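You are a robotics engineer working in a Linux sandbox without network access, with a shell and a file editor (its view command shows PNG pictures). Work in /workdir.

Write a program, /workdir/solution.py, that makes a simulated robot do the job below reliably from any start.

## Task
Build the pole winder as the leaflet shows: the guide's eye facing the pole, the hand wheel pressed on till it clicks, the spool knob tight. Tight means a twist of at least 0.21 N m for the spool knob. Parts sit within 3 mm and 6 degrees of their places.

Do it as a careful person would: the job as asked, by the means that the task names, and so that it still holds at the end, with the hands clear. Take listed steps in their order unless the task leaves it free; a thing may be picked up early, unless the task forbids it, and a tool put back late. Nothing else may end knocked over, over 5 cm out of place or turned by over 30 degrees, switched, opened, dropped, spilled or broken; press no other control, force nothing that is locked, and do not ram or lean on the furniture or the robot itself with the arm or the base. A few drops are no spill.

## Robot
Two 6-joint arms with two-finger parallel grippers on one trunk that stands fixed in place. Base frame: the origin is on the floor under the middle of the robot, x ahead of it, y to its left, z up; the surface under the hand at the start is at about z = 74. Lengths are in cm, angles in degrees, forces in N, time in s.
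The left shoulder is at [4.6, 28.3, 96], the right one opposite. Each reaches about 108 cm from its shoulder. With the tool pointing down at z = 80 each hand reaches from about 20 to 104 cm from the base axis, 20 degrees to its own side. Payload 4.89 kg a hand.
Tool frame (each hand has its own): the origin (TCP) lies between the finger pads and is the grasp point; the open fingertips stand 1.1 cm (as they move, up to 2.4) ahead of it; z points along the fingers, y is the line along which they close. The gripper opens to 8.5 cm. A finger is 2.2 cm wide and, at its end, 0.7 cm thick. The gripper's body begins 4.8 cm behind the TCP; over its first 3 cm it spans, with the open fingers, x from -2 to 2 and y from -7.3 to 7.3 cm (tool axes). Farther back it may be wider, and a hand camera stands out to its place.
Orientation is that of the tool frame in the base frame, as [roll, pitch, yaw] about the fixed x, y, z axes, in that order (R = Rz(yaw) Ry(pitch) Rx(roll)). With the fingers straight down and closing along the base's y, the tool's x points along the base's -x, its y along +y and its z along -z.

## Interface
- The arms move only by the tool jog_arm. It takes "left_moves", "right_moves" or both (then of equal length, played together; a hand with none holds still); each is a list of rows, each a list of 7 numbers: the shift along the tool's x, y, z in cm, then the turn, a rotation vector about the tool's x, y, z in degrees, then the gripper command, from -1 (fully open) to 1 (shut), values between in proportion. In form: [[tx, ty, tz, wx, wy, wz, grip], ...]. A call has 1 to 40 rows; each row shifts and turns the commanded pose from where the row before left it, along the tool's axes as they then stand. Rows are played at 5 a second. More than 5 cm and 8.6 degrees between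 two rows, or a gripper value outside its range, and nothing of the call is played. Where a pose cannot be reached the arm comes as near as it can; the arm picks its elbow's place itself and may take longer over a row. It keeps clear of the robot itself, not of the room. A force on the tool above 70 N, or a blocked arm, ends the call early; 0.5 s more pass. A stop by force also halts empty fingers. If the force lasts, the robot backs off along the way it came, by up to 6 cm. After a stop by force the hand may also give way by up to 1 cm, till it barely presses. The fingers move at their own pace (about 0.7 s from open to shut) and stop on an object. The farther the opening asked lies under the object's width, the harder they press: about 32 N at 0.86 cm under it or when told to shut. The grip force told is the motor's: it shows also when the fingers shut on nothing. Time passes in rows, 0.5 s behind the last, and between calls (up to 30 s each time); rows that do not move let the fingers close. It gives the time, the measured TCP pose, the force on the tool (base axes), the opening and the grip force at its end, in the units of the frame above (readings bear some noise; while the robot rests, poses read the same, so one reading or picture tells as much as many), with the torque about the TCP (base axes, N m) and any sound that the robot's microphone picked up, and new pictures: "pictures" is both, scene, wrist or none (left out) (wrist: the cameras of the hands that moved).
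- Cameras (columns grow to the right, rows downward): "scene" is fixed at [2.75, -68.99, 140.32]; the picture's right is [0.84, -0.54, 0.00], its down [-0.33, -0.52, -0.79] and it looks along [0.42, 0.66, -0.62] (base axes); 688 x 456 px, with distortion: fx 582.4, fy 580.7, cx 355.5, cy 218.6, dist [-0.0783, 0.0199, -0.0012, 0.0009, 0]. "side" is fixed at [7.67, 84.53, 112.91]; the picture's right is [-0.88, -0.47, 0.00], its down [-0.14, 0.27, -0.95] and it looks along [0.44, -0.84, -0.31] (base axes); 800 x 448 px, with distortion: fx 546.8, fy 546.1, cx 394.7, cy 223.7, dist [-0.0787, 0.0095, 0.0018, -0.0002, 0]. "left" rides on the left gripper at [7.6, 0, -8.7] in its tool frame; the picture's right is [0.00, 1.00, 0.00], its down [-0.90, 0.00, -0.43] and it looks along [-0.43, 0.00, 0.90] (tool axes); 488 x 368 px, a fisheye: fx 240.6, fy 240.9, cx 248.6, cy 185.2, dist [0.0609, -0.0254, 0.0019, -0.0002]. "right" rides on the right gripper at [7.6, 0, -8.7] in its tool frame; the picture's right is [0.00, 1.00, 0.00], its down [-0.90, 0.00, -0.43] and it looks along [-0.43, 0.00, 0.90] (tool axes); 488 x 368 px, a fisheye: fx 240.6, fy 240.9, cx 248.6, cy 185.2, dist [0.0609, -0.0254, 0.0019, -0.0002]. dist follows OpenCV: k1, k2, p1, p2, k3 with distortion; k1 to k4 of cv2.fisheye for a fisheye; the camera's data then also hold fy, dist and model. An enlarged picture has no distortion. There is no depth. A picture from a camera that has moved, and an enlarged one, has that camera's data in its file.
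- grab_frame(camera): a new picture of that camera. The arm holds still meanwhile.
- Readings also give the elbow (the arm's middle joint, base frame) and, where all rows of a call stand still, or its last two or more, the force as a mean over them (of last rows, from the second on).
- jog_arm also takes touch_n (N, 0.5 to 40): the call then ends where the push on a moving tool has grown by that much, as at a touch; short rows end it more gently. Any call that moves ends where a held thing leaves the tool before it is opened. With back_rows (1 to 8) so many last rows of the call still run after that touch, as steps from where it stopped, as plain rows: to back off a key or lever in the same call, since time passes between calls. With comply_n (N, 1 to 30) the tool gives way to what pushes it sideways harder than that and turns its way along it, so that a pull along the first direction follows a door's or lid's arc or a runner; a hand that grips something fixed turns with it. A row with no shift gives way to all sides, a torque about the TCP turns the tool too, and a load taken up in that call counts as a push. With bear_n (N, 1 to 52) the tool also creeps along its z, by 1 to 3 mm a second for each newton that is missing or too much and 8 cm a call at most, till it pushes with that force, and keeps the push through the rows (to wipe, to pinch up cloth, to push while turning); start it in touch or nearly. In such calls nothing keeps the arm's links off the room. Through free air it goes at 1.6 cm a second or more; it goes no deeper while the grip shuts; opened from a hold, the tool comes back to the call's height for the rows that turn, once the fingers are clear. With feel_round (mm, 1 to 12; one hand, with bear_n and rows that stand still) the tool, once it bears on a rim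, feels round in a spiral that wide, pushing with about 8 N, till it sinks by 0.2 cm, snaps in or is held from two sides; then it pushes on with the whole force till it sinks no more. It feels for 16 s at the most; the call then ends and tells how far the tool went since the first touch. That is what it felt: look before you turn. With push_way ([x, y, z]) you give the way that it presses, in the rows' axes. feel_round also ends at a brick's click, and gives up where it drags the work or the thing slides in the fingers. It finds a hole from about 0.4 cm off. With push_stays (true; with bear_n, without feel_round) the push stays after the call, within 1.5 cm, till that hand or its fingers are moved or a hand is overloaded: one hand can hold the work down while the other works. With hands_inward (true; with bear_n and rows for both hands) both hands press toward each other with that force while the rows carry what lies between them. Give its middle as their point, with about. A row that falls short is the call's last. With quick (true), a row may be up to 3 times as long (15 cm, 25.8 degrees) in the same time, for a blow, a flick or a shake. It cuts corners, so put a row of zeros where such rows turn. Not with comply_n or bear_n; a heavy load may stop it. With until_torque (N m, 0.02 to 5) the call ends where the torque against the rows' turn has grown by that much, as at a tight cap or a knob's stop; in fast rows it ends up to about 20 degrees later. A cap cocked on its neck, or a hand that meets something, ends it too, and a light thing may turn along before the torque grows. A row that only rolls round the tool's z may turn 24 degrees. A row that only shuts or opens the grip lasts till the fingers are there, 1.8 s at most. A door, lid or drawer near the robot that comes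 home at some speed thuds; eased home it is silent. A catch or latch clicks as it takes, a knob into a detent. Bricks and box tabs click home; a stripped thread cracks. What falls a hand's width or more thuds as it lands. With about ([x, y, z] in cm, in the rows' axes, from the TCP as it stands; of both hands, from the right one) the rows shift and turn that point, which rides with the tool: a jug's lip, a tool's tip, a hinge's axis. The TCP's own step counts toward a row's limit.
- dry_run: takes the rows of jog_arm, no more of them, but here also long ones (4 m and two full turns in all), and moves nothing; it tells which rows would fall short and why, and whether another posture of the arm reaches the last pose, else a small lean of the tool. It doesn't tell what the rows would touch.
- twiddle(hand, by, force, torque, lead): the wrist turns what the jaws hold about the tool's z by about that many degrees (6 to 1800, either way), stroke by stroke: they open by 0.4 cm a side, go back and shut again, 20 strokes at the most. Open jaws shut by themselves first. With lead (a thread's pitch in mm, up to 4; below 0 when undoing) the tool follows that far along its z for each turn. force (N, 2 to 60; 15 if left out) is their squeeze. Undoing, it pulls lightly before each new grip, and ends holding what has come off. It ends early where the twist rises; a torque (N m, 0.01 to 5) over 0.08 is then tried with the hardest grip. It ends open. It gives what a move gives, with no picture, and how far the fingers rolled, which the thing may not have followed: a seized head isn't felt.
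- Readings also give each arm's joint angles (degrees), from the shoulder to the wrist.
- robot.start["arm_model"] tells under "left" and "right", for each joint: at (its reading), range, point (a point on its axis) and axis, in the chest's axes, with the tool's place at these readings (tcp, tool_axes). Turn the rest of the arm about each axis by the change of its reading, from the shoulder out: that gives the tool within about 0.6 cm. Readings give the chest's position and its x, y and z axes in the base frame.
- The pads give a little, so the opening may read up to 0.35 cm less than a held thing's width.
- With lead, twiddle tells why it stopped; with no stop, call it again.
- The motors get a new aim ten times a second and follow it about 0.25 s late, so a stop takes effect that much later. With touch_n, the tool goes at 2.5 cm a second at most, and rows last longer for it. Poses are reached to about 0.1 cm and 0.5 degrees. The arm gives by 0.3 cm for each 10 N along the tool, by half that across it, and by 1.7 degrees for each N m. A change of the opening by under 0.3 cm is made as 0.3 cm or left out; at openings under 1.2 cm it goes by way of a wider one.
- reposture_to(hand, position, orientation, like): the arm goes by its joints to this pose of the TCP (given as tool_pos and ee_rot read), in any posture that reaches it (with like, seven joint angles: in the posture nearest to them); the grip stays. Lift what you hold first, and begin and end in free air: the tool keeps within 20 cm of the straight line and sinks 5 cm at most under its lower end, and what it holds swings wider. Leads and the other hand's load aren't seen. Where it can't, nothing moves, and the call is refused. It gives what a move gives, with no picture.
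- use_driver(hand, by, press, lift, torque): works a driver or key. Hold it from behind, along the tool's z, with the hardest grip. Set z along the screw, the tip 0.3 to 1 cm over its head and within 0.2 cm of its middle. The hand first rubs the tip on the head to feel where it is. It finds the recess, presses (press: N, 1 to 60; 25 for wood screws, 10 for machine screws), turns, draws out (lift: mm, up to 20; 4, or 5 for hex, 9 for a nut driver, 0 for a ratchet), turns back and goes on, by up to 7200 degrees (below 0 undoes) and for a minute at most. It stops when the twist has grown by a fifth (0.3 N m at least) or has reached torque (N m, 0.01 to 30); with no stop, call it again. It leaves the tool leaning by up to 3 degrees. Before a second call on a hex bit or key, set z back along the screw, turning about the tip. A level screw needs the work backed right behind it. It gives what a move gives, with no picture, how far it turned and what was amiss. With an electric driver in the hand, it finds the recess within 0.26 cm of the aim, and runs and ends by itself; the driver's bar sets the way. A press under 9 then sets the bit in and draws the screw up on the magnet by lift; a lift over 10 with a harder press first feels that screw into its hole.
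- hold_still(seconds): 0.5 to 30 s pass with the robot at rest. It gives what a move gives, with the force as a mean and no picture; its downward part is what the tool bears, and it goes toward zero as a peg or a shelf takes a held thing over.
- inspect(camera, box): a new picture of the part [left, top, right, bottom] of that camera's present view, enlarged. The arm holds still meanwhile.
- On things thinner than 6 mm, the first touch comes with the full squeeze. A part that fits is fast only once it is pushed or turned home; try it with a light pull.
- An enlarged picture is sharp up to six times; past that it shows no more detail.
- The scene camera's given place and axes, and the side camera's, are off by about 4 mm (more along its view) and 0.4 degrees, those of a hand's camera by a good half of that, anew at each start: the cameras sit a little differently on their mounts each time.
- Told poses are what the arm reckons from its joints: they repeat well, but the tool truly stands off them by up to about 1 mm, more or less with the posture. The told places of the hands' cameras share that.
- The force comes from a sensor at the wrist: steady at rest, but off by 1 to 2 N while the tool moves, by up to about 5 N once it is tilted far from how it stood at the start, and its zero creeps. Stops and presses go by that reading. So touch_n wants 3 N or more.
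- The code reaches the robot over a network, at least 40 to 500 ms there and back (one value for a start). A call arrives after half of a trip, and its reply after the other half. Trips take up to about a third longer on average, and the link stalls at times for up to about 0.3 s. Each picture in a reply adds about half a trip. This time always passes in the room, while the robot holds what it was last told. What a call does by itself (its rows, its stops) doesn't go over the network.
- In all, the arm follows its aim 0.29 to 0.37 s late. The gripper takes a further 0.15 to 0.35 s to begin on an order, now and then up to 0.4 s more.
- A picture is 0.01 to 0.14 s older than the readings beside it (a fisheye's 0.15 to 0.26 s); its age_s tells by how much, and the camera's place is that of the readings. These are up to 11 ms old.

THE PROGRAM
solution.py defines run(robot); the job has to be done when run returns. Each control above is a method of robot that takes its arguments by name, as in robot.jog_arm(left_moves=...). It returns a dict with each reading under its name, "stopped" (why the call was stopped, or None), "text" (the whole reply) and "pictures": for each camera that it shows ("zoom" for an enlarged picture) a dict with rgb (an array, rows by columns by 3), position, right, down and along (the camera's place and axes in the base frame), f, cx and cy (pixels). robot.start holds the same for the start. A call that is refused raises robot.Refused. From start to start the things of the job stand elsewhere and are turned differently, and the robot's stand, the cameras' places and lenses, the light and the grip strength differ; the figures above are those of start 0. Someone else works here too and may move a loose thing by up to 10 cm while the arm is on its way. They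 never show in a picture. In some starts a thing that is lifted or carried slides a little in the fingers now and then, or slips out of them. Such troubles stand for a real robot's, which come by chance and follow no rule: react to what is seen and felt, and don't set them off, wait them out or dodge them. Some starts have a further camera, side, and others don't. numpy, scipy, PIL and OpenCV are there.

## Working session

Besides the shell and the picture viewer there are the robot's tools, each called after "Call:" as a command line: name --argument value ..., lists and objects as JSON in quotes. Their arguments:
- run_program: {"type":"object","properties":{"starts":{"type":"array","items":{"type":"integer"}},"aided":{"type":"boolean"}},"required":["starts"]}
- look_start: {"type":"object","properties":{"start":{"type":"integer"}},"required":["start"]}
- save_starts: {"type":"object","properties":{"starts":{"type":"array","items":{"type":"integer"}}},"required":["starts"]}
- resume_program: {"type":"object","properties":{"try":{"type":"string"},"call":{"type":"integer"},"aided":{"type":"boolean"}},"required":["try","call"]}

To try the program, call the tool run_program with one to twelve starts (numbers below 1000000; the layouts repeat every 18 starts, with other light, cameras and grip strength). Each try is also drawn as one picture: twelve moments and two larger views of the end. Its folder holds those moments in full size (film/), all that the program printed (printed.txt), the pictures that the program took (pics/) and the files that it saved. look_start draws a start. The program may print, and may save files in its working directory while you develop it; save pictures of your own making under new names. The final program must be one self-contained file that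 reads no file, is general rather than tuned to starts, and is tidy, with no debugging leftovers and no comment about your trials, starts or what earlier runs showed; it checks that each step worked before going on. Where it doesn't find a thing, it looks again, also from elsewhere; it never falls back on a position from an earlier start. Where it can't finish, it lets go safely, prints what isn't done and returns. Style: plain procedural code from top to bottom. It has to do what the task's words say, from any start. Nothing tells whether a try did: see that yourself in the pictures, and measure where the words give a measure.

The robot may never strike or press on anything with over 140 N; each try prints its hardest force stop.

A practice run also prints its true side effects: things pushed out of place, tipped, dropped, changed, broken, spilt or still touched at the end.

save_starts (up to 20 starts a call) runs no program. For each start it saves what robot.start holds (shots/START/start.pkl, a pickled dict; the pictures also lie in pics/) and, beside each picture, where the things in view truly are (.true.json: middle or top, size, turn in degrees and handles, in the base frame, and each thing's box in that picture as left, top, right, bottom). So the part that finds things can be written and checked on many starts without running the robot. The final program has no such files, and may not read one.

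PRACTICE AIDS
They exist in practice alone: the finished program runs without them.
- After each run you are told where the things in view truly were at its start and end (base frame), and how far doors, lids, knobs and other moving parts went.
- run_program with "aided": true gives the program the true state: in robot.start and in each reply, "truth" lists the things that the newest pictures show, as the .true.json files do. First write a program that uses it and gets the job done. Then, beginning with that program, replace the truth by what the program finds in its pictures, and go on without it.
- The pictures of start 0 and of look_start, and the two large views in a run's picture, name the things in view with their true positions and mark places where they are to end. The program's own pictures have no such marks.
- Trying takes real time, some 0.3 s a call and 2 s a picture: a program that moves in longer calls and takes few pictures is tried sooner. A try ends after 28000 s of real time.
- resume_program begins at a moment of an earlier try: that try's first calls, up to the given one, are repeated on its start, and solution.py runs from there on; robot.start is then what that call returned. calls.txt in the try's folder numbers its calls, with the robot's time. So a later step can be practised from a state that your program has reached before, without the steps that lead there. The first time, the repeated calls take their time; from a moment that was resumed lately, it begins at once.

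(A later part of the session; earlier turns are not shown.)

Call:
run_program --starts '[182,183,184,185,186,187,188,189,190,191,192,193]'

```text
start 182: the program ran to its end; ended at 1456 s after 387 calls; force stops 0; side effects: none; picture: runs/032_start182/film.png
truly, at the start (base frame, cm): winder base middle [47.0, 2.2, 79.8], turned 87.0 degrees; drip pan middle [61.7, -2.4, 75.9], turned -90.0 degrees; upright middle [58.8, -16.4, 80.3], turned -103.0 degrees; bearing middle [52.6, -17.0, 76.0], turned 84.0 degrees; keeper middle [45.5, -18.3, 75.6], turned 52.0 degrees; upright middle [51.1, -33.8, 80.3], turned -104.0 degrees; bearing middle [47.8, -25.9, 76.0], turned -7.0 degrees; keeper middle [62.3, -39.0, 75.6], turned 7.0 degrees; wrapped pole middle [61.1, 27.4, 77.9], turned 0.0 degrees; felt brake pad middle [41.3, 30.9, 75.4], turned -97.0 degrees; twine spool middle [35.9, 41.0, 77.6], turned 162.0 degrees; twine guide middle [48.8, 23.6, 79.3], turned -90.0 degrees; hand wheel middle [42.0, -37.7, 76.3], turned 8.0 degrees; spool knob middle [42.6, 40.5, 75.7], turned -115.0 degrees; pole rest middle [60.8, 28.1, 75.7], turned -90.0 degrees; winder leaflet middle [82.4, -4.7, 87.3], turned -86.0 degrees
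truly, at the end (base frame, cm): winder base middle [47.0, 2.1, 79.8], turned 87.0 degrees; drip pan middle [43.5, 2.3, 78.5], turned -93.0 degrees; upright middle [44.1, 13.7, 81.1], turned -93.0 degrees; bearing middle [44.1, 13.7, 84.4], turned 87.0 degrees; keeper middle [42.8, -9.2, 86.2], turned 86.0 degrees; upright middle [42.8, -9.2, 81.1], turned -93.0 degrees; bearing middle [42.8, -9.3, 84.4], turned -93.0 degrees; keeper middle [44.0, 13.7, 86.2], turned 87.0 degrees; wrapped pole middle [43.4, 3.0, 84.8], turned 177.0 degrees; felt brake pad middle [51.3, -3.6, 78.0], turned 77.0 degrees; twine spool middle [51.3, -3.6, 81.2], turned -155.0 degrees; twine guide middle [51.9, 7.3, 80.1], turned -93.0 degrees; hand wheel middle [44.3, 17.3, 84.8], turned 177.0 degrees; spool knob middle [51.3, -3.7, 84.8], turned -63.0 degrees
The pole winder is built.

start 183: the program ran to its end; ended at 1535 s after 438 calls; force stops 0; side effects: none; picture: runs/032_start183/film.png
truly, at the start (base frame, cm): winder base middle [77.9, 3.4, 79.8], turned -135.0 degrees; drip pan middle [85.3, -8.9, 75.9], turned -135.0 degrees; upright middle [70.7, -16.7, 80.3], turned -160.0 degrees; bearing middle [65.7, -12.3, 76.0], turned -115.0 degrees; keeper middle [61.3, -7.7, 75.6], turned -62.0 degrees; upright middle [61.0, -19.3, 80.3], turned 77.0 degrees; bearing middle [58.7, -25.6, 76.0], turned -133.0 degrees; keeper middle [44.6, -22.5, 75.6], turned 30.0 degrees; wrapped pole middle [105.9, 12.5, 77.9], turned -45.0 degrees; felt brake pad middle [84.0, 26.6, 75.4], turned 117.0 degrees; twine spool middle [104.6, 33.5, 77.6], turned -20.0 degrees; twine guide middle [94.5, 18.6, 79.3], turned -135.0 degrees; hand wheel middle [52.2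, -20.8, 76.3], turned 32.0 degrees; spool knob middle [97.6, 40.2, 75.7], turned -49.0 degrees; winder board middle [79.6, 1.7, 74.4], turned -135.0 degrees
truly, at the end (base frame, cm): winder base middle [78.0, 3.5, 79.8], turned -135.0 degrees; drip pan middle [80.5, 0.9, 78.5], turned -135.0 degrees; upright middle [72.3, -7.2, 81.1], turned -135.0 degrees; bearing middle [72.3, -7.2, 84.4], turned -135.0 degrees; keeper middle [88.6, 9.1, 86.2], turned -135.0 degrees; upright middle [88.6, 9.1, 81.1], turned 45.0 degrees; bearing middle [88.7, 9.1, 84.4], turned 45.0 degrees; keeper middle [72.3, -7.2, 86.2], turned 45.0 degrees; wrapped pole middle [80.0, 0.5, 84.8], turned -45.0 degrees; felt brake pad middle [78.6, 10.6, 78.0], turned 131.0 degrees; twine spool middle [78.6, 10.6, 81.2], turned 27.0 degrees; twine guide middle [70.8, 2.9, 80.1], turned -135.0 degrees; hand wheel middle [69.9, -9.6, 84.8], turned -45.0 degrees; spool knob middle [78.6, 10.6, 84.8], turned -7.0 degrees
The pole winder is built.

start 184: the program ran to its end; ended at 1414 s after 366 calls; force stops 0; side effects: none; picture: runs/032_start184/film.png
truly, at the start (base frame, cm): winder base middle [47.9, 11.5, 79.8], turned -90.0 degrees; drip pan middle [62.0, 8.1, 75.9], turned -90.0 degrees; upright middle [59.2, -12.3, 80.3], turned -45.0 degrees; bearing middle [50.4, -11.7, 76.0], turned -81.0 degrees; keeper middle [42.1, -9.5, 75.6], turned -90.0 degrees; upright middle [41.5, -30.1, 80.3], turned 42.0 degrees; bearing middle [53.9, -23.3, 76.0], turned 39.0 degrees; keeper middle [49.7, -29.4, 75.6], turned -117.0 degrees; wrapped pole middle [61.1, 37.8, 77.9], turned 0.0 degrees; felt brake pad middle [52.7, 43.3, 75.4], turned 104.0 degrees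; twine spool middle [36.2, 48.8, 77.6], turned 133.0 degrees; twine guide middle [48.8, 34.0, 79.3], turned -90.0 degrees; hand wheel middle [44.1, -17.1, 76.3], turned -6.0 degrees; spool knob middle [44.4, 48.9, 75.7], turned 128.0 degrees; pole rest middle [60.8, 38.5, 75.7], turned -90.0 degrees; winder board middle [50.4, 11.5, 74.4], turned -90.0 degrees
truly, at the end (base frame, cm): winder base middle [47.9, 11.6, 79.8], turned -90.0 degrees; drip pan middle [51.5, 11.6, 78.5], turned -90.0 degrees; upright middle [51.5, 23.1, 81.1], turned -90.0 degrees; bearing middle [51.5, 23.1, 84.4], turned -90.0 degrees; keeper middle [51.5, 23.1, 86.2], turned 90.0 degrees; upright middle [51.6, 0.1, 81.1], turned 90.0 degrees; bearing middle [51.7, 0.0, 84.4], turned -90.0 degrees; keeper middle [51.7, 0.1, 86.2], turned -90.0 degrees; wrapped pole middle [51.7, 11.0, 84.8], turned 0.0 degrees; felt brake pad middle [43.3, 17.1, 78.0], turned 16.0 degrees; twine spool middle [43.3, 17.1, 81.2], turned 89.0 degrees; twine guide middle [43.4, 6.1, 80.1], turned -90.0 degrees; hand wheel middle [51.7, -3.4, 84.8], turned -180.0 degrees; spool knob middle [43.3, 17.1, 84.8], turned -169.0 degrees; pole rest middle [60.8, 38.6, 75.7], turned -90.0 degrees
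The pole winder is built.

start 185: the program ran to its end; ended at 1352 s after 393 calls; force stops 0; side effects: none; picture: runs/032_start185/film.png
truly, at the start (base frame, cm): winder base middle [37.5, 6.4, 79.8], turned -91.0 degrees; drip pan middle [50.2, -3.5, 75.9], turned -89.0 degrees; upright middle [50.1, -16.8, 80.3], turned -1.0 degrees; bearing middle [45.7, -15.8, 76.0], turned 149.0 degrees; keeper middle [34.8, -14.8, 75.6], turned 145.0 degrees; upright middle [41.6, -33.7, 80.3], turned -79.0 degrees; bearing middle [42.4, -26.4, 76.0], turned 100.0 degrees; keeper middle [50.0, -35.6, 75.6], turned -92.0 degrees; wrapped pole middle [51.2, 32.4, 77.9], turned -1.0 degrees; felt brake pad middle [23.9, 6.0, 75.1], turned 9.0 degrees; twine spool middle [42.6, 36.1, 77.6], turned -70.0 degrees; twine guide middle [38.8, 28.8, 79.3], turned -91.0 degrees; hand wheel middle [35.1, -26.5, 76.3], turned 106.0 degrees; spool knob middle [42.6, 43.2, 75.7], turned -162.0 degrees; winder leaflet middle [70.6, 14.1, 87.3], turned -81.0 degrees; pole rest middle [50.9, 33.2, 75.7], turned -91.0 degrees
truly, at the end (base frame, cm): winder base middle [37.4, 6.5, 79.8], turned -91.0 degrees; drip pan middle [41.0, 6.4, 78.5], turned -91.0 degrees; upright middle [41.2, 17.9, 81.1], turned -91.0 degrees; bearing middle [41.0, -5.1, 84.4], turned 89.0 degrees; keeper middle [41.2, 17.9, 86.2], turned 90.0 degrees; upright middle [40.9, -5.1, 81.1], turned -91.0 degrees; bearing middle [41.2, 18.0, 84.4], turned -91.0 degrees; keeper middle [40.9, -5.1, 86.2], turned -91.0 degrees; wrapped pole middle [41.1, 5.8, 84.8], turned -1.0 degrees; felt brake pad middle [32.9, 12.0, 78.0], turned -66.0 degrees; twine spool middle [32.9, 12.1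, 81.2], turned -26.0 degrees; twine guide middle [32.7, 1.0, 80.1], turned -91.0 degrees; hand wheel middle [41.0, -8.5, 84.8], turned 179.0 degrees; spool knob middle [32.9, 12.0, 84.8], turned -64.0 degrees; pole rest middle [50.9, 33.2, 75.7], turned -91.0 degrees
The pole winder is built.

start 186: the program ran to its end; ended at 1458 s after 393 calls; force stops 0; side effects: none; picture: runs/032_start186/film.png
truly, at the start (base frame, cm): winder base middle [42.5, 11.0, 79.8], turned -90.0 degrees; drip pan middle [56.5, 7.5, 75.9], turned -90.0 degrees; upright middle [55.5, -12.0, 80.3], turned 0.0 degrees; bearing middle [50.0, -8.9, 76.0], turned -78.0 degrees; keeper middle [36.5, -10.0, 75.6], turned -90.0 degrees; upright middle [55.0, -26.5, 80.3], turned -178.0 degrees; bearing middle [52.4, -18.2, 76.0], turned 63.0 degrees; keeper middle [46.0, -25.6, 75.6], turned -61.0 degrees; wrapped pole middle [55.8, 37.3, 77.9], turned 0.0 degrees; felt brake pad middle [39.9, 49.1, 75.4], turned 124.0 degrees; twine spool middle [32.1, 33.6, 77.6], turned 60.0 degrees; twine guide middle [43.5, 33.5, 79.3], turned -90.0 degrees; hand wheel middle [41.5, -17.9, 76.3], turned -96.0 degrees; spool knob middle [32.3, 44.3, 75.7], turned 76.0 degrees; pole rest middle [55.5, 38.0, 75.7], turned -90.0 degrees; winder board middle [45.0, 11.0, 74.4], turned -90.0 degrees
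truly, at the end (base frame, cm): winder base middle [42.5, 11.1, 79.8], turned -90.0 degrees; drip pan middle [46.0, 11.1, 78.5], turned -90.0 degrees; upright middle [46.1, 22.6, 81.1], turned -90.0 degrees; bearing middle [46.1, 22.7, 84.4], turned 90.0 degrees; keeper middle [46.1, 22.6, 86.2], turned 90.0 degrees; upright middle [46.1, -0.4, 81.1], turned 90.0 degrees; bearing middle [46.1, -0.4, 84.4], turned 90.0 degrees; keeper middle [46.1, -0.5, 86.2], turned -90.0 degrees; wrapped pole middle [46.1, 10.5, 84.8], turned 0.0 degrees; felt brake pad middle [37.9, 16.6, 78.0], turned 45.0 degrees; twine spool middle [37.9, 16.6, 81.2], turned -60.0 degrees; twine guide middle [37.9, 5.6, 80.1], turned -90.0 degrees; hand wheel middle [46.0, -3.8, 84.8], turned 0.0 degrees; spool knob middle [37.9, 16.6, 84.8], turned -3.0 degrees; pole rest middle [55.5, 38.0, 75.7], turned -90.0 degrees
The pole winder is built.

start 187: the program ran to its end; ended at 1482 s after 404 calls; force stops 0; side effects: none; picture: runs/032_start187/film.png
truly, at the start (base frame, cm): winder base middle [37.5, 11.0, 79.8], turned -90.0 degrees; drip pan middle [51.5, 7.5, 75.9], turned -90.0 degrees; upright middle [50.5, -12.0, 80.3], turned 0.0 degrees; bearing middle [44.2, -12.3, 76.0], turned -164.0 degrees; keeper middle [35.7, -8.6, 75.6], turned 29.0 degrees; upright middle [50.8, -28.6, 80.3], turned 25.0 degrees; bearing middle [37.9, -19.5, 76.0], turned -57.0 degrees; keeper middle [31.5, -17.5, 75.6], turned -90.0 degrees; wrapped pole middle [50.8, 37.3, 77.9], turned 0.0 degrees; felt brake pad middle [25.4, 21.3, 75.4], turned 79.0 degrees; twine spool middle [29.9, 49.9, 77.6], turned -55.0 degrees; twine guide middle [38.5, 33.5, 79.3],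 turned -90.0 degrees; hand wheel middle [37.7, -30.5, 76.3], turned -17.0 degrees; spool knob middle [41.8, 44.1, 75.7], turned 166.0 degrees; winder leaflet middle [73.2, 2.1, 87.3], turned -87.0 degrees; pole rest middle [50.5, 38.0, 75.7], turned -90.0 degrees
truly, at the end (base frame, cm): winder base middle [37.4, 11.2, 79.8], turned -90.0 degrees; drip pan middle [41.0, 11.2, 78.5], turned -90.0 degrees; upright middle [41.0, 22.6, 81.1], turned -90.0 degrees; bearing middle [41.1, -0.3, 84.4], turned -90.0 degrees; keeper middle [41.0, -0.4, 86.2], turned -90.0 degrees; upright middle [41.0, -0.4, 81.1], turned -90.0 degrees; bearing middle [41.1, 22.7, 84.4], turned -90.0 degrees; keeper middle [41.1, 22.7, 86.2], turned 90.0 degrees; wrapped pole middle [41.1, 10.5, 84.8], turned 0.0 degrees; felt brake pad middle [32.8, 16.6, 78.0], turned 114.0 degrees; twine spool middle [32.8, 16.7, 81.2], turned -54.0 degrees; twine guide middle [32.8, 5.6, 80.1], turned -90.0 degrees; hand wheel middle [41.1, -3.8, 84.8], turned 0.0 degrees; spool knob middle [32.8, 16.7, 84.8], turned -143.0 degrees; pole rest middle [50.5, 38.0, 75.7], turned -90.0 degrees
The pole winder is built.

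start 188: the program ran to its end; ended at 1528 s after 396 calls; force stops 0; side effects: none; picture: runs/032_start188/film.png
truly, at the start (base frame, cm): winder base middle [42.5, 12.4, 79.8], turned -89.0 degrees; drip pan middle [56.5, 9.2, 75.9], turned -89.0 degrees; upright middle [54.6, -6.6, 80.3], turned 174.0 degrees; bearing middle [45.3, -8.7, 76.0], turned 94.0 degrees; keeper middle [37.6, -10.4, 75.6], turned -78.0 degrees; upright middle [53.5, -26.9, 80.3], turned 15.0 degrees; bearing middle [44.3, -28.9, 76.0], turned 32.0 degrees; keeper middle [44.9, -22.2, 75.6], turned 127.0 degrees; wrapped pole middle [55.3, 38.9, 77.9], turned 1.0 degrees; felt brake pad middle [30.7, 8.2, 75.4], turned -13.0 degrees; twine spool middle [40.0, 49.8, 77.6], turned 21.0 degrees; twine guide middle [43.1, 34.9, 79.3], turned -89.0 degrees; hand wheel middle [35.7, -26.8, 76.3], turned 88.0 degrees; spool knob middle [30.5, 50.7, 75.7], turned 99.0 degrees; winder leaflet middle [78.9, 9.2, 87.3], turned -84.0 degrees; winder board middle [45.0, 12.5, 74.4], turned -89.0 degrees
truly, at the end (base frame, cm): winder base middle [42.5, 12.5, 79.8], turned -89.0 degrees; drip pan middle [46.0, 12.6, 78.5], turned -89.0 degrees; upright middle [45.9, 24.0, 81.1], turned -89.0 degrees; bearing middle [46.0, 24.1, 84.4], turned 91.0 degrees; keeper middle [45.9, 24.1, 86.2], turned 91.0 degrees; upright middle [46.3, 1.0, 81.1], turned -89.0 degrees; bearing middle [46.4, 1.0, 84.4], turned 91.0 degrees; keeper middle [46.3, 1.0, 86.2], turned 91.0 degrees; wrapped pole middle [46.2, 11.9, 84.8], turned 1.0 degrees; felt brake pad middle [37.8, 17.9, 78.0], turned -14.0 degrees; twine spool middle [37.8, 17.9, 81.2], turned -113.0 degrees;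 twine guide middle [38.0, 6.9, 80.1], turned -89.0 degrees; hand wheel middle [46.5, -2.4, 84.8], turned -179.0 degrees; spool knob middle [37.8, 17.9, 84.8], turned 111.0 degrees; pole rest middle [55.0, 39.7, 75.7], turned -89.0 degrees
The pole winder is built.

start 189: the program ran to its end; ended at 1461 s after 408 calls; force stops 0; side effects: none; picture: runs/032_start189/film.png
truly, at the start (base frame, cm): winder base middle [42.5, 1.0, 79.8], turned -90.0 degrees; drip pan middle [56.5, -2.5, 75.9], turned -90.0 degrees; upright middle [54.1, -16.3, 80.3], turned -155.0 degrees; bearing middle [51.9, -22.7, 76.0], turned -106.0 degrees; keeper middle [36.5, -20.0, 75.6], turned -90.0 degrees; upright middle [47.4, -33.5, 80.3], turned -147.0 degrees; bearing middle [35.5, -24.7, 76.0], turned 172.0 degrees; keeper middle [40.7, -28.2, 75.6], turned 6.0 degrees; wrapped pole middle [55.8, 27.3, 77.9], turned 0.0 degrees; felt brake pad middle [29.6, 18.0, 75.3], turned 166.0 degrees; twine spool middle [35.7, 34.3, 77.6], turned -173.0 degrees; twine guide middle [43.5, 23.5, 79.3], turned -90.0 degrees; hand wheel middle [39.7, -36.1, 76.3], turned -5.0 degrees; spool knob middle [29.1, 37.1, 75.2], turned -20.0 degrees; winder leaflet middle [77.8, -4.2, 87.3], turned -94.0 degrees; winder board middle [45.0, 1.0, 74.4], turned -90.0 degrees
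truly, at the end (base frame, cm): winder base middle [42.5, 1.0, 79.8], turned -90.0 degrees; drip pan middle [46.1, 1.0, 78.5], turned -90.0 degrees; upright middle [46.2, -10.5, 81.1], turned 90.0 degrees; bearing middle [46.2, 12.6, 84.4], turned -90.0 degrees; keeper middle [46.1, 12.5, 86.2], turned 90.0 degrees; upright middle [46.1, 12.5, 81.1], turned 90.0 degrees; bearing middle [46.2, -10.4, 84.4], turned 90.0 degrees; keeper middle [46.1, -10.5, 86.2], turned -90.0 degrees; wrapped pole middle [46.2, 0.4, 84.8], turned 0.0 degrees; felt brake pad middle [37.9, 6.5, 78.0], turned 58.0 degrees; twine spool middle [37.9, 6.5, 81.2], turned -129.0 degrees; twine guide middle [37.9, -4.5, 80.1], turned -90.0 degrees; hand wheel middle [46.2, -13.9, 84.8], turned 0.0 degrees; spool knob middle [37.9, 6.5, 84.8], turned 16.0 degrees; pole rest middle [55.5, 28.0, 75.7], turned -90.0 degrees
The pole winder is built.

start 190: the program ran to its end; ended at 1399 s after 386 calls; force stops 0; side effects: none; picture: runs/032_start190/film.png
truly, at the start (base frame, cm): winder base middle [52.8, -2.8, 79.8], turned -92.0 degrees; drip pan middle [66.7, -6.7, 75.9], turned -92.0 degrees; upright middle [65.5, -20.5, 80.3], turned 73.0 degrees; bearing middle [58.9, -22.6, 76.0], turned -73.0 degrees; keeper middle [46.8, -26.1, 75.6], turned -110.0 degrees; upright middle [53.2, -43.1, 80.3], turned -167.0 degrees; bearing middle [55.7, -34.7, 76.0], turned 92.0 degrees; keeper middle [55.0, -29.5, 75.6], turned -116.0 degrees; wrapped pole middle [66.9, 23.1, 77.9], turned -2.0 degrees; felt brake pad middle [57.1, 36.4, 75.4], turned 26.0 degrees; twine spool middle [45.3, 37.9, 77.6], turned 74.0 degrees; twine guide middle [54.5, 19.7, 79.3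], turned -92.0 degrees; hand wheel middle [64.1, -30.8, 76.3], turned -110.0 degrees; spool knob middle [42.2, 26.9, 75.7], turned 16.0 degrees; pole rest middle [66.6, 23.8, 75.7], turned -92.0 degrees; winder board middle [55.3, -2.8, 74.4], turned -92.0 degrees
truly, at the end (base frame, cm): winder base middle [52.8, -2.7, 79.8], turned -92.0 degrees; drip pan middle [56.4, -2.9, 78.5], turned -92.0 degrees; upright middle [56.1, -14.3, 81.1], turned 88.0 degrees; bearing middle [56.8, 8.7, 84.4], turned 88.0 degrees; keeper middle [56.8, 8.7, 86.2], turned 88.0 degrees; upright middle [56.8, 8.7, 81.1], turned 88.0 degrees; bearing middle [56.2, -14.4, 84.4], turned 88.0 degrees; keeper middle [56.1, -14.4, 86.2], turned -92.0 degrees; wrapped pole middle [56.5, -3.6, 84.8], turned -2.0 degrees; felt brake pad middle [48.4, 2.9, 78.0], turned 74.0 degrees; twine spool middle [48.3, 2.9, 81.2], turned 116.0 degrees; twine guide middle [48.1, -8.0, 80.1], turned 88.0 degrees; hand wheel middle [56.1, -17.9, 84.8], turned 178.0 degrees; spool knob middle [48.4, 2.9, 84.8], turned 75.0 degrees
The pole winder is built.

start 191: the program ran to its end; ended at 1501 s after 395 calls; force stops 0; side effects: none; picture: runs/032_start191/film.png
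truly, at the start (base frame, cm): winder base middle [47.9, 17.1, 79.8], turned -91.0 degrees; drip pan middle [61.9, 13.5, 75.9], turned -91.0 degrees; upright middle [60.8, -3.9, 80.3], turned -4.0 degrees; bearing middle [41.3, -1.8, 76.0], turned 94.0 degrees; keeper middle [47.1, -5.4, 75.6], turned -12.0 degrees; upright middle [59.6, -21.8, 80.3], turned 81.0 degrees; bearing middle [55.4, -13.2, 76.0], turned 14.0 degrees; keeper middle [49.6, -14.1, 75.6], turned -38.0 degrees; wrapped pole middle [61.6, 43.2, 77.9], turned -1.0 degrees; felt brake pad middle [36.4, 42.5, 75.4], turned 135.0 degrees; twine spool middle [53.9, 54.6, 77.6], turned -105.0 degrees; twine guide middle [49.2, 39.6, 79.3], turned -91.0 degrees; hand wheel middle [42.6, -22.6, 76.3], turned -147.0 degrees; spool knob middle [42.4, 56.8, 75.7], turned -154.0 degrees; pole rest middle [61.3, 44.0, 75.7], turned -91.0 degrees; winder board middle [50.4, 17.1, 74.4], turned -91.0 degrees
truly, at the end (base frame, cm): winder base middle [47.8, 17.2, 79.8], turned -91.0 degrees; drip pan middle [51.4, 17.2, 78.5], turned -91.0 degrees; upright middle [51.5, 28.7, 81.1], turned -91.0 degrees; bearing middle [51.4, 5.7, 84.4], turned 89.0 degrees; keeper middle [51.3, 5.7, 86.2], turned -91.0 degrees; upright middle [51.3, 5.7, 81.1], turned 89.0 degrees; bearing middle [51.6, 28.8, 84.4], turned -91.0 degrees; keeper middle [51.6, 28.7, 86.2], turned -91.0 degrees; wrapped pole middle [51.5, 16.6, 84.8], turned -1.0 degrees; felt brake pad middle [43.2, 22.8, 78.0], turned -3.0 degrees; twine spool middle [43.3, 22.7, 81.2], turned -61.0 degrees; twine guide middle [43.1, 11.7, 80.1], turned -91.0 degrees; hand wheel middle [51.3, 2.3, 84.8], turned -1.0 degrees; spool knob middle [43.3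, 22.8, 84.8], turned -108.0 degrees; pole rest middle [61.3, 44.0, 75.7], turned -91.0 degrees
The pole winder is built.

start 192: the program ran to its end; ended at 1491 s after 385 calls; force stops 0; side effects: none; picture: runs/032_start192/film.png
truly, at the start (base frame, cm): winder base middle [49.3, 9.0, 79.8], turned -95.0 degrees; drip pan middle [66.5, 2.5, 75.9], turned -90.0 degrees; upright middle [67.1, -13.3, 80.3], turned 144.0 degrees; bearing middle [55.3, -11.8, 76.0], turned 76.0 degrees; keeper middle [45.9, -16.6, 75.6], turned 151.0 degrees; upright middle [67.7, -33.1, 80.3], turned -54.0 degrees; bearing middle [57.7, -32.2, 76.0], turned 11.0 degrees; keeper middle [56.4, -21.2, 75.6], turned -110.0 degrees; wrapped pole middle [65.8, 32.3, 77.9], turned 0.0 degrees; felt brake pad middle [44.0, 45.1, 75.4], turned -36.0 degrees; twine spool middle [42.0, 34.1, 77.6], turned -164.0 degrees; twine guide middle [53.5, 28.5, 79.3], turned -90.0 degrees; hand wheel middle [50.9, -35.0, 76.3], turned -113.0 degrees; spool knob middle [55.8, 45.2, 75.7], turned -158.0 degrees; pole rest middle [65.5, 33.0, 75.7], turned -90.0 degrees; winder leaflet middle [85.0, 16.5, 87.3], turned -99.0 degrees
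truly, at the end (base frame, cm): winder base middle [49.3, 9.1, 79.8], turned -95.0 degrees; drip pan middle [52.9, 8.7, 78.5], turned -95.0 degrees; upright middle [54.0, 20.2, 81.1], turned 85.0 degrees; bearing middle [54.0, 20.2, 84.4], turned 85.0 degrees; keeper middle [54.0, 20.2, 86.2], turned 84.0 degrees; upright middle [51.8, -2.7, 81.1], turned -95.0 degrees; bearing middle [51.8, -2.7, 84.4], turned 85.0 degrees; keeper middle [51.8, -2.8, 86.2], turned -95.0 degrees; wrapped pole middle [52.9, 8.1, 84.8], turned -5.0 degrees; felt brake pad middle [45.2, 15.0, 78.0], turned -144.0 degrees; twine spool middle [45.2, 15.0, 81.2], turned -124.0 degrees; twine guide middle [44.2, 4.0, 80.1], turned -95.0 degrees; hand wheel middle [51.6, -6.2, 84.8], turned -5.0 degrees; spool knob middle [45.2, 15.0, 84.8], turned -122.0 degrees
The pole winder is built.

start 193: the program ran to its end; ended at 1519 s after 390 calls; force stops 0; side effects: none; picture: runs/032_start193/film.png
truly, at the start (base frame, cm): winder base middle [52.0, 1.7, 79.8], turned -89.0 degrees; drip pan middle [67.0, -8.0, 75.9], turned 105.0 degrees; upright middle [61.5, -22.1, 80.3], turned -8.0 degrees; bearing middle [56.7, -19.2, 76.0], turned -89.0 degrees; keeper middle [46.2, -19.3, 75.6], turned -89.0 degrees; upright middle [61.4, -32.1, 80.3], turned 137.0 degrees; bearing middle [61.6, -38.5, 76.0], turned -113.0 degrees; keeper middle [49.0, -29.1, 75.6], turned -127.0 degrees; wrapped pole middle [65.1, 28.1, 77.9], turned 1.0 degrees; felt brake pad middle [39.0, 18.9, 75.3], turned -137.0 degrees; twine spool middle [55.1, 31.2, 77.6], turned 116.0 degrees; twine guide middle [52.8, 24.2, 79.3], turned -89.0 degrees; hand wheel middle [45.0, -37.7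, 76.3], turned 164.0 degrees; spool knob middle [44.0, 39.7, 75.7], turned -14.0 degrees; pole rest middle [64.7, 28.8, 75.7], turned -89.0 degrees; winder board middle [54.5, 1.7, 74.4], turned -89.0 degrees
truly, at the end (base frame, cm): winder base middle [52.0, 1.7, 79.8], turned -89.0 degrees; drip pan middle [55.6, 1.8, 78.5], turned 90.0 degrees; upright middle [55.5, 13.2, 81.1], turned -89.0 degrees; bearing middle [55.4, 13.3, 84.4], turned -89.0 degrees; keeper middle [55.5, 13.3, 86.2], turned 91.0 degrees; upright middle [55.8, -9.8, 81.1], turned 91.0 degrees; bearing middle [55.8, -9.8, 84.4], turned -89.0 degrees; keeper middle [55.7, -9.7, 86.2], turned -89.0 degrees; wrapped pole middle [55.6, 1.1, 84.8], turned 1.0 degrees; felt brake pad middle [47.3, 7.2, 78.0], turned 86.0 degrees; twine spool middle [47.3, 7.1, 81.2], turned 161.0 degrees; twine guide middle [47.4, -3.9, 80.1], turned -89.0 degrees; hand wheel middle [55.9, -13.2, 84.8], turned -179.0 degrees; spool knob middle [47.3, 7.1, 84.8], turned 54.0 degrees
The pole winder is built.
```

```bash
cd /workdir && cat > /tmp/chk.py <<'E'
import numpy as np
# base x y yaw | pan | up up | bear bear | keep keep | pole | pad spool knob | guide(+yaw) | wheel
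D={182:[47.0,2.1,87,43.5,2.3,44.1,13.7,42.8,-9.2,44.1,13.7,42.8,-9.3,42.8,-9.2,44.0,13.7,43.4,3.0,51.3,-3.6,51.3,-3.6,51.3,-3.7,51.9,7.3,44.3,17.3,-93],
183:[78.0,3.5,-135,80.5,0.9,72.3,-7.2,88.6,9.1,72.3,-7.2,88.7,9.1,88.6,9.1,72.3,-7.2,80.0,0.5,78.6,10.6,78.6,10.6,78.6,10.6,70.8,2.9,69.9,-9.6,-135],
184:[47.9,11.6,-90,51.5,11.6,51.5,23.1,51.6,0.1,51.5,23.1,51.7,0.0,51.5,23.1,51.7,0.1,51.7,11.0,43.3,17.1,43.3,17.1,43.3,17.1,43.4,6.1,51.7,-3.4,-90],
185:[37.4,6.5,-91,41.0,6.4,41.2,17.9,40.9,-5.1,41.0,-5.1,41.2,18.0,41.2,17.9,40.9,-5.1,41.1,5.8,32.9,12.0,32.9,12.1,32.9,12.0,32.7,1.0,41.0,-8.5,-91],
186:[42.5,11.1,-90,46.0,11.1,46.1,22.6,46.1,-0.4,46.1,22.7,46.1,-0.4,46.1,22.6,46.1,-0.5,46.1,10.5,37.9,16.6,37.9,16.6,37.9,16.6,37.9,5.6,46.0,-3.8,-90],
187:[37.4,11.2,-90,41.0,11.2,41.0,22.6,41.0,-0.4,41.1,-0.3,41.1,22.7,41.0,-0.4,41.1,22.7,41.1,10.5,32.8,16.6,32.8,16.7,32.8,16.7,32.8,5.6,41.1,-3.8,-90],
188:[42.5,12.5,-89,46.0,12.6,45.9,24.0,46.3,1.0,46.0,24.1,46.4,1.0,45.9,24.1,46.3,1.0,46.2,11.9,37.8,17.9,37.8,17.9,37.8,17.9,38.0,6.9,46.5,-2.4,-89],
189:[42.5,1.0,-90,46.1,1.0,46.2,-10.5,46.1,12.5,46.2,12.6,46.2,-10.4,46.1,12.5,46.1,-10.5,46.2,0.4,37.9,6.5,37.9,6.5,37.9,6.5,37.9,-4.5,46.2,-13.9,-90],
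190:[52.8,-2.7,-92,56.4,-2.9,56.1,-14.3,56.8,8.7,56.8,8.7,56.2,-14.4,56.8,8.7,56.1,-14.4,56.5,-3.6,48.4,2.9,48.3,2.9,48.4,2.9,48.1,-8.0,56.1,-17.9,88],
191:[47.8,17.2,-91,51.4,17.2,51.5,28.7,51.3,5.7,51.4,5.7,51.6,28.8,51.3,5.7,51.6,28.7,51.5,16.6,43.2,22.8,43.3,22.7,43.3,22.8,43.1,11.7,51.3,2.3,-91],
192:[49.3,9.1,-95,52.9,8.7,54.0,20.2,51.8,-2.7,54.0,20.2,51.8,-2.7,54.0,20.2,51.8,-2.8,52.9,8.1,45.2,15.0,45.2,15.0,45.2,15.0,44.2,4.0,51.6,-6.2,-95],
193:[52.0,1.7,-89,55.6,1.8,55.5,13.2,55.8,-9.8,55.4,13.3,55.8,-9.8,55.5,13.3,55.7,-9.7,55.6,1.1,47.3,7.2,47.3,7.1,47.3,7.1,47.4,-3.9,55.9,-13.2,-89]}
names='pan up up be be ke ke pole pad spool knob guide wheel'.split()
for s,v in D.items():
    P=np.array(v[3:-1]).reshape(-1,2)-v[:2];best=None
    for a in np.radians(v[2]+np.linspace(-.5,.5,11)):   # the told turn is rounded to a degree
        L=P@np.array([[np.cos(a),-np.sin(a)],[np.sin(a),np.cos(a)]])
        N=np.array([(0,3.6)]+[(np.sign(x)*11.5,3.6) for x in L[1:7,0]]+[(.75,3.6)]+[(-5.5,-4.6)]*3+[(5.5,-4.6),(15.05,3.6)])
        e=np.linalg.norm(L-N,axis=1)
        if best is None or (e**2).sum()<(best**2).sum():best=e
    print(s,'worst %.2f cm (%s)'%(best.max(),names[best.argmax()]),'guide turn',(v[-1]-v[2]+90)%180-90)
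E
python /tmp/chk.py; grep -h "twiddle" runs/030_start17[0-3]/log.txt | grep -v strokes | cut -c1-260; python - <<'E'
import cv2,glob,numpy as np
ims=[cv2.imread(f)[600:1000,20:620] for f in sorted(glob.glob('/workdir/runs/032_*/film.png'))]
ims=[cv2.imread(sorted(glob.glob(d+'/film/*.png'))[-1]) for d in sorted(glob.glob('/workdir/runs/032_*'))]
ims=[cv2.resize(i,(480,320),interpolation=cv2.INTER_AREA) for i in ims]
cv2.imwrite('/tmp/m.png',np.vstack([np.hstack(ims[k:k+3]) for k in range(0,12,3)]))
E
ls runs/032_start182; head -3 runs/032_start182/calls.txt; cat runs/032_*/printed.txt | sort | uniq -c
```

```text
182 worst 0.11 cm (be) guide turn 0
183 worst 0.10 cm (up) guide turn 0
184 worst 0.23 cm (pole) guide turn 0
185 worst 0.18 cm (wheel) guide turn 0
186 worst 0.18 cm (wheel) guide turn 0
187 worst 0.11 cm (pole) guide turn 0
188 worst 0.14 cm (wheel) guide turn 0
189 worst 0.17 cm (pole) guide turn 0
190 worst 0.16 cm (be) guide turn 0
191 worst 0.21 cm (pole) guide turn 0
192 worst 0.12 cm (ke) guide turn 0
193 worst 0.11 cm (wheel) guide turn 0
calls.txt
film
film.png
pics
printed.txt
solution.py
1 1.8 s jog_arm
2 3.8 s jog_arm
3 6.5 s jog_arm
     12 The pole winder is built.
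```

View /tmp/m.png

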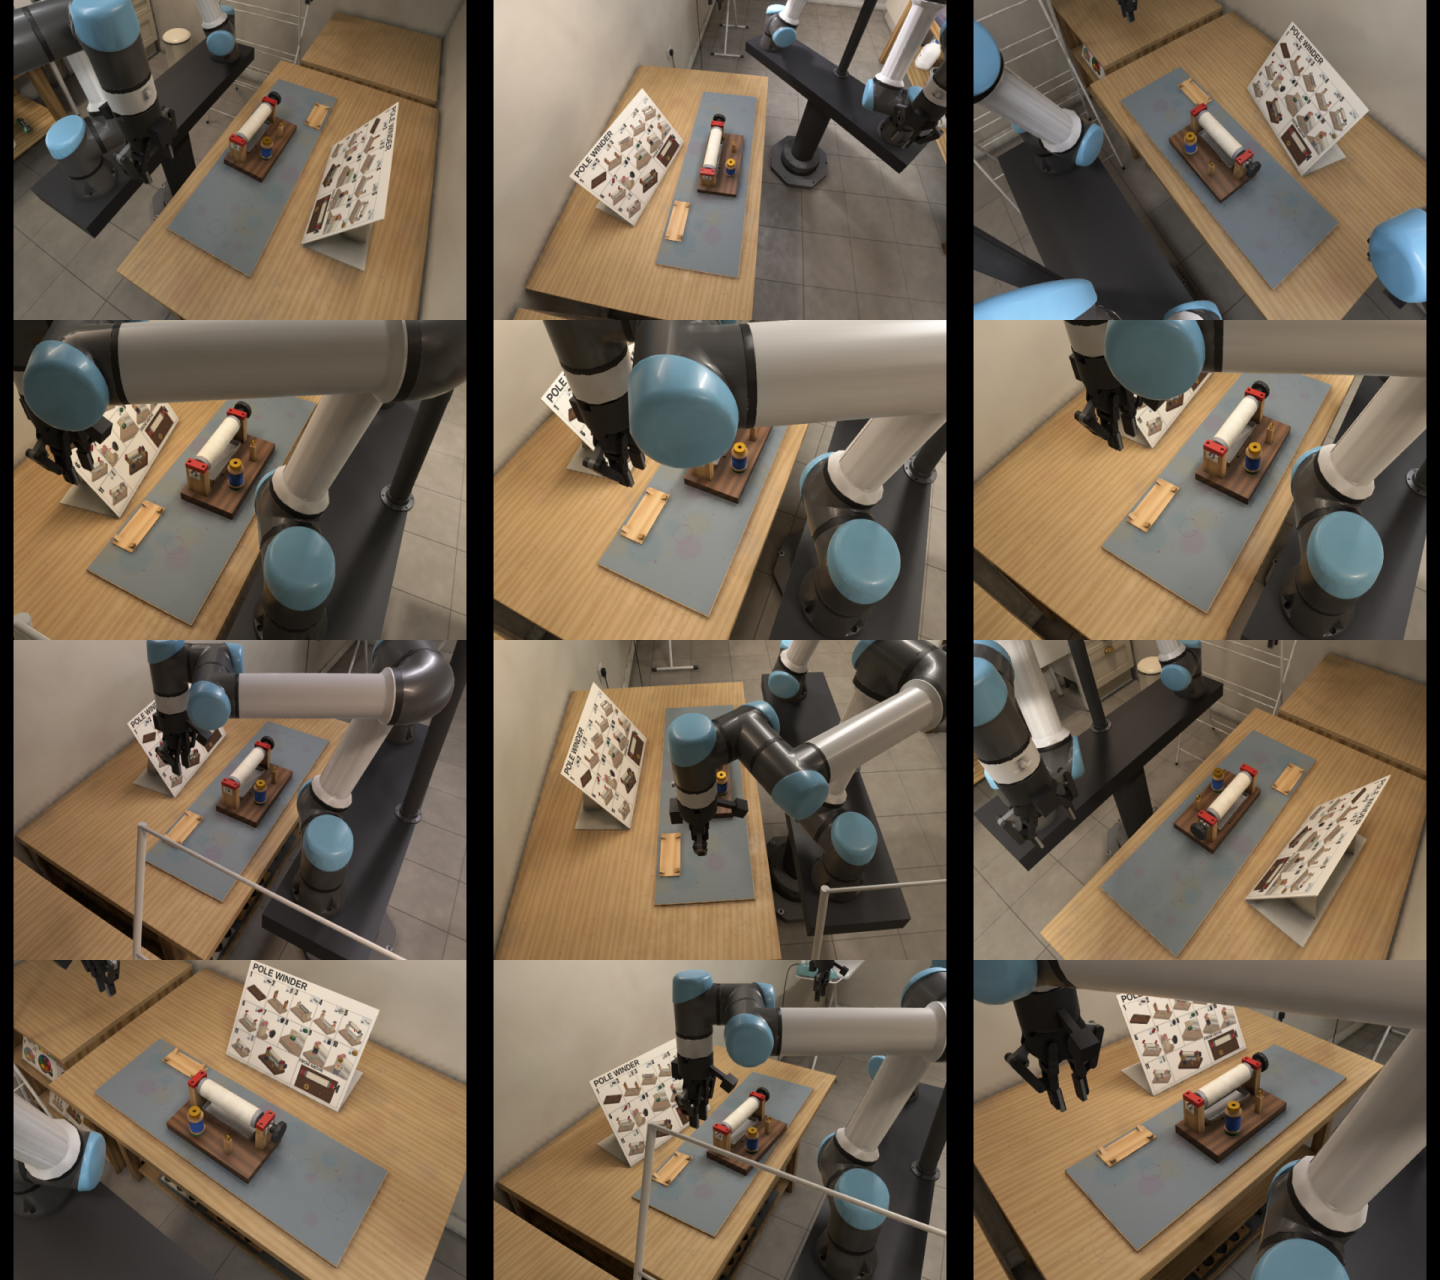

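```bash
cd /workdir && python - <<'E'
import glob,re,itertools
for d in sorted(glob.glob('runs/032_*')):
    L=[l.split() for l in open(d+'/calls.txt')]
    s=''.join({'jog_arm':'j','inspect':'i','twiddle':'T'}.get(l[3],'?') for l in L)
    out=[]
    # searches: two or more lone pictures in a row with one or two moves between them
    ev=[(m.start()+1,len(re.findall('i',m.group()))) for m in re.finditer(r'(?<!i)(?:ij{1,3}){2,}i(?!i)',s) if m.start()>50]
    print(d[-3:],len(s),'triples',len(re.findall('iii',s)),'twiddles',s.count('T'),'look runs',ev)
E
grep -h "twiddle" runs/030_*/log.txt | grep -E "twist" | sed -E 's/^ *[0-9]+ +[0-9]+ +//' | cut -c1-230
```

```text
182 387 triples 27 twiddles 3 look runs [(163, 3)]
183 438 triples 30 twiddles 3 look runs [(210, 3)]
184 366 triples 26 twiddles 3 look runs [(166, 3)]
185 393 triples 28 twiddles 3 look runs [(188, 3)]
186 393 triples 28 twiddles 3 look runs [(166, 3)]
187 404 triples 28 twiddles 3 look runs [(147, 6), (180, 3)]
188 396 triples 28 twiddles 3 look runs [(162, 3), (212, 4)]
189 408 triples 25 twiddles 3 look runs [(168, 3)]
190 386 triples 26 twiddles 3 look runs [(168, 3)]
191 395 triples 28 twiddles 3 look runs [(168, 3)]
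192 385 triples 26 twiddles 3 look runs [(152, 6), (185, 3)]
193 390 triples 26 twiddles 3 look runs [(161, 3), (335, 5)]
. l twiddle 900 0.3255 1.25 F [-0.  1. -0.] w 4.74 the twist at the wrist rose to the torque asked for {'fingers rolled': 282.0, 'strokes': 4}
. l twiddle 900 0.3255 1.25 F [ 1. -2.  0.] w 4.72 the twist at the wrist rose to the torque asked for {'fingers rolled': 290.0, 'strokes': 5}
. l twiddle 900 0.3255 1.25 F [ 0.  1. -1.] w 4.72 the twist at the wrist rose to the torque asked for {'fingers rolled': 292.0, 'strokes': 5}
. l twiddle 900 0.3255 1.25 F [ 0. -0. -0.] w 4.72 the twist at the wrist rose to the torque asked for {'fingers rolled': 271.0, 'strokes': 4}
. l twiddle 900 0.3255 1.25 F [-1. -1. -0.] w 4.72 the twist at the wrist rose to the torque asked for {'fingers rolled': 270.0, 'strokes': 4}
. l twiddle 900 0.3255 1.25 F [-0.  1.  0.] w 4.71 the twist at the wrist rose to the torque asked for {'fingers rolled': 292.0, 'strokes': 5}
. l twiddle 900 0.3255 1.25 F [-1. -0. -0.] w 4.76 the twist at the wrist rose to the torque asked for {'fingers rolled': 280.0, 'strokes': 4}
. l twiddle 900 0.3255 1.25 F [-1. -1. -0.] w 4.71 the twist at the wrist rose to the torque asked for {'fingers rolled': 293.0, 'strokes': 5}
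. r twiddle 900 0.3255 1.25 F [ 0.  1. -1.] w 4.72 the twist at the wrist rose to the torque asked for {'fingers rolled': 277.0, 'strokes': 4}
. l twiddle 900 0.3255 1.25 F [-1. -0. -1.] w 4.76 the twist at the wrist rose to the torque asked for {'fingers rolled': 291.0, 'strokes': 5}
. l twiddle 900 0.3255 1.25 F [ 0. -0. -0.] w 4.72 the twist at the wrist rose to the torque asked for {'fingers rolled': 280.0, 'strokes': 4}
```

```bash
cd /workdir && python - <<'E'
import cv2,glob,numpy as np
rows=[]
for s,a,b in ((187,140,162),(188,198,224),(192,146,168),(193,322,350)):
    d=f'runs/032_start{s}';L=[l.split() for l in open(d+'/calls.txt')]
    print(s,' '.join(f"{l[0]}{l[3][0]}@{float(l[1]):.0f}" for l in L[a-1:b]))
    fs=[f for f in sorted(glob.glob(d+'/pics/*_zoom.png')) if a<=int(f.split('/')[-1][:3])<=b]
    print([f.split('/')[-1][:3] for f in fs],len(glob.glob(d+'/pics/*_zoom.png')),sum(l[3]=='inspect' for l in L))
    ims=[]
    for f in fs[-7:]:
        i=cv2.resize(cv2.imread(f),(220,220),interpolation=cv2.INTER_AREA);cv2.putText(i,f'{s}:'+f.split('/')[-1][:3],(3,14),0,.5,(0,255,255),1);ims.append(i)
    ims+=[np.zeros((220,220,3),np.uint8)]*(7-len(ims));rows.append(np.hstack(ims))
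cv2.imwrite('/tmp/m.png',np.vstack(rows))
E
```

```text
187 140j@484 141j@488 142j@490 143j@492 144j@495 145j@500 146j@506 147i@506 148j@510 149i@511 150j@514 151i@515 152j@542 153i@542 154j@546 155i@546 156j@558 157j@564 158i@564 159j@568 160j@572 161j@574 162j@577
['142', '143', '144', '149', '156', '159', '160', '161'] 139 139
188 198j@711 199j@717 200i@718 201i@718 202i@719 203j@731 204j@734 205j@736 206j@739 207i@740 208i@740 209i@741 210j@748 211j@752 212i@752 213j@757 214i@758 215j@762 216i@762 217j@770 218j@776 219i@776 220j@780 221j@784 222j@786 223j@789 224j@793
['198', '200', '204', '210', '214', '215', '216', '224'] 136 136
192 146j@522 147j@524 148j@527 149j@530 150j@535 151j@542 152i@542 153j@547 154i@547 155j@552 156i@553 157j@586 158i@587 159j@591 160i@591 161j@604 162j@610 163i@611 164j@615 165j@619 166j@621 167j@624 168j@629
['147', '153', '157', '158', '159'] 131 131
193 322i@1131 323j@1143 324j@1148 325j@1158 326i@1159 327j@1163 328j@1166 329j@1168 330j@1171 331j@1173 332j@1175 333j@1178 334j@1181 335i@1181 336j@1186 337i@1187 338j@1200 339i@1201 340j@1205 341i@1205 342j@1217 343j@1227 344i@1227 345j@1232 346j@1235 347j@1237 348j@1240 349j@1244 350i@1244
['324', '331', '334', '335', '336', '342', '343', '344', '348'] 131 131
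```

View /tmp/m.png

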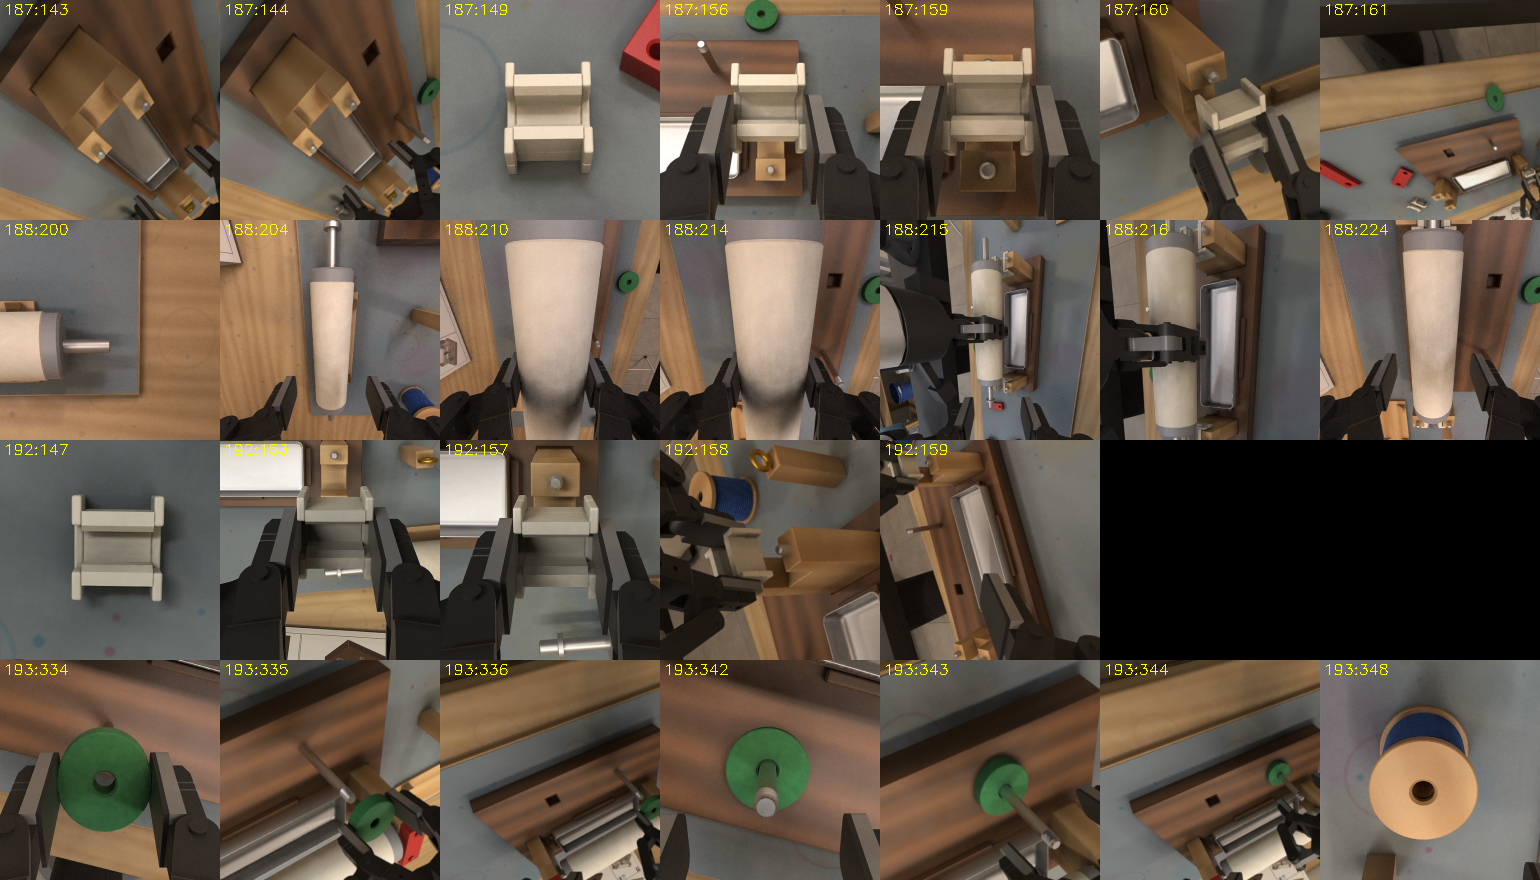

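```bash
cd /workdir && cat > /tmp/v.py <<'E'
import cv2,glob,numpy as np,sys
rows=[]
for s,a,b in eval(sys.argv[1]):
    d=f'runs/032_start{s}';L=[l.split() for l in open(d+'/calls.txt')]
    calls=[int(l[0]) for l in L if l[3]=='inspect'];fs=sorted(glob.glob(d+'/pics/*_zoom.png'))
    ims=[]
    for c,f in zip(calls,fs):
        if a<=c<=b:
            i=cv2.resize(cv2.imread(f),(220,220),interpolation=cv2.INTER_AREA);cv2.putText(i,f'{s}:{c}',(3,14),0,.5,(0,255,255),1);ims.append(i)
    ims=ims[:7];ims+=[np.zeros((220,220,3),np.uint8)]*(7-len(ims));rows.append(np.hstack(ims))
cv2.imwrite('/tmp/m.png',np.vstack(rows))
E
python /tmp/v.py "((187,144,166),(188,208,230),(192,150,172),(193,326,352))"
python - <<'E'
import glob,re
for s in (183,189):
    L=[l.split() for l in open(f'/workdir/runs/032_start{s}/calls.txt')]
    t=''.join({'jog_arm':'j','inspect':'i','twiddle':'T'}.get(l[3],'?') for l in L)[47:]
    print(s,re.sub('j+',lambda m:str(len(m.group())),t))
E
```

```text
183 i1i1i2i1i2i1i2i5i2iii6iii3i5i2iii5iii3i5i2iii6iii3i5i2iii4iii3i5i2iii6iii3i5i2iii11iii2i1i2i5i2iii6iii3i5i2iii5iii3i5i2iii6iii3i5i2iii16iii3i6i2iii4iii3i5i2iii10iii3i5i2iii4iii3i5i2iii2TTT2iii3i5i2iii4iii2
189 2i1i2i5i2iii5iii3i5i2iii5iii3i5i2iii5iii3i5i2iii5iii3i5i2iii4iii2i1i2i5i2iii5iii3i5i2iii4iii3i5i2iii4iii3i5i2iii17iii3i2i8i8i6i2iii10ii2i5i2iii4iii3i5i1ii4ii2i5i2iii2TTT2iii3i5i2iii4iii2
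```

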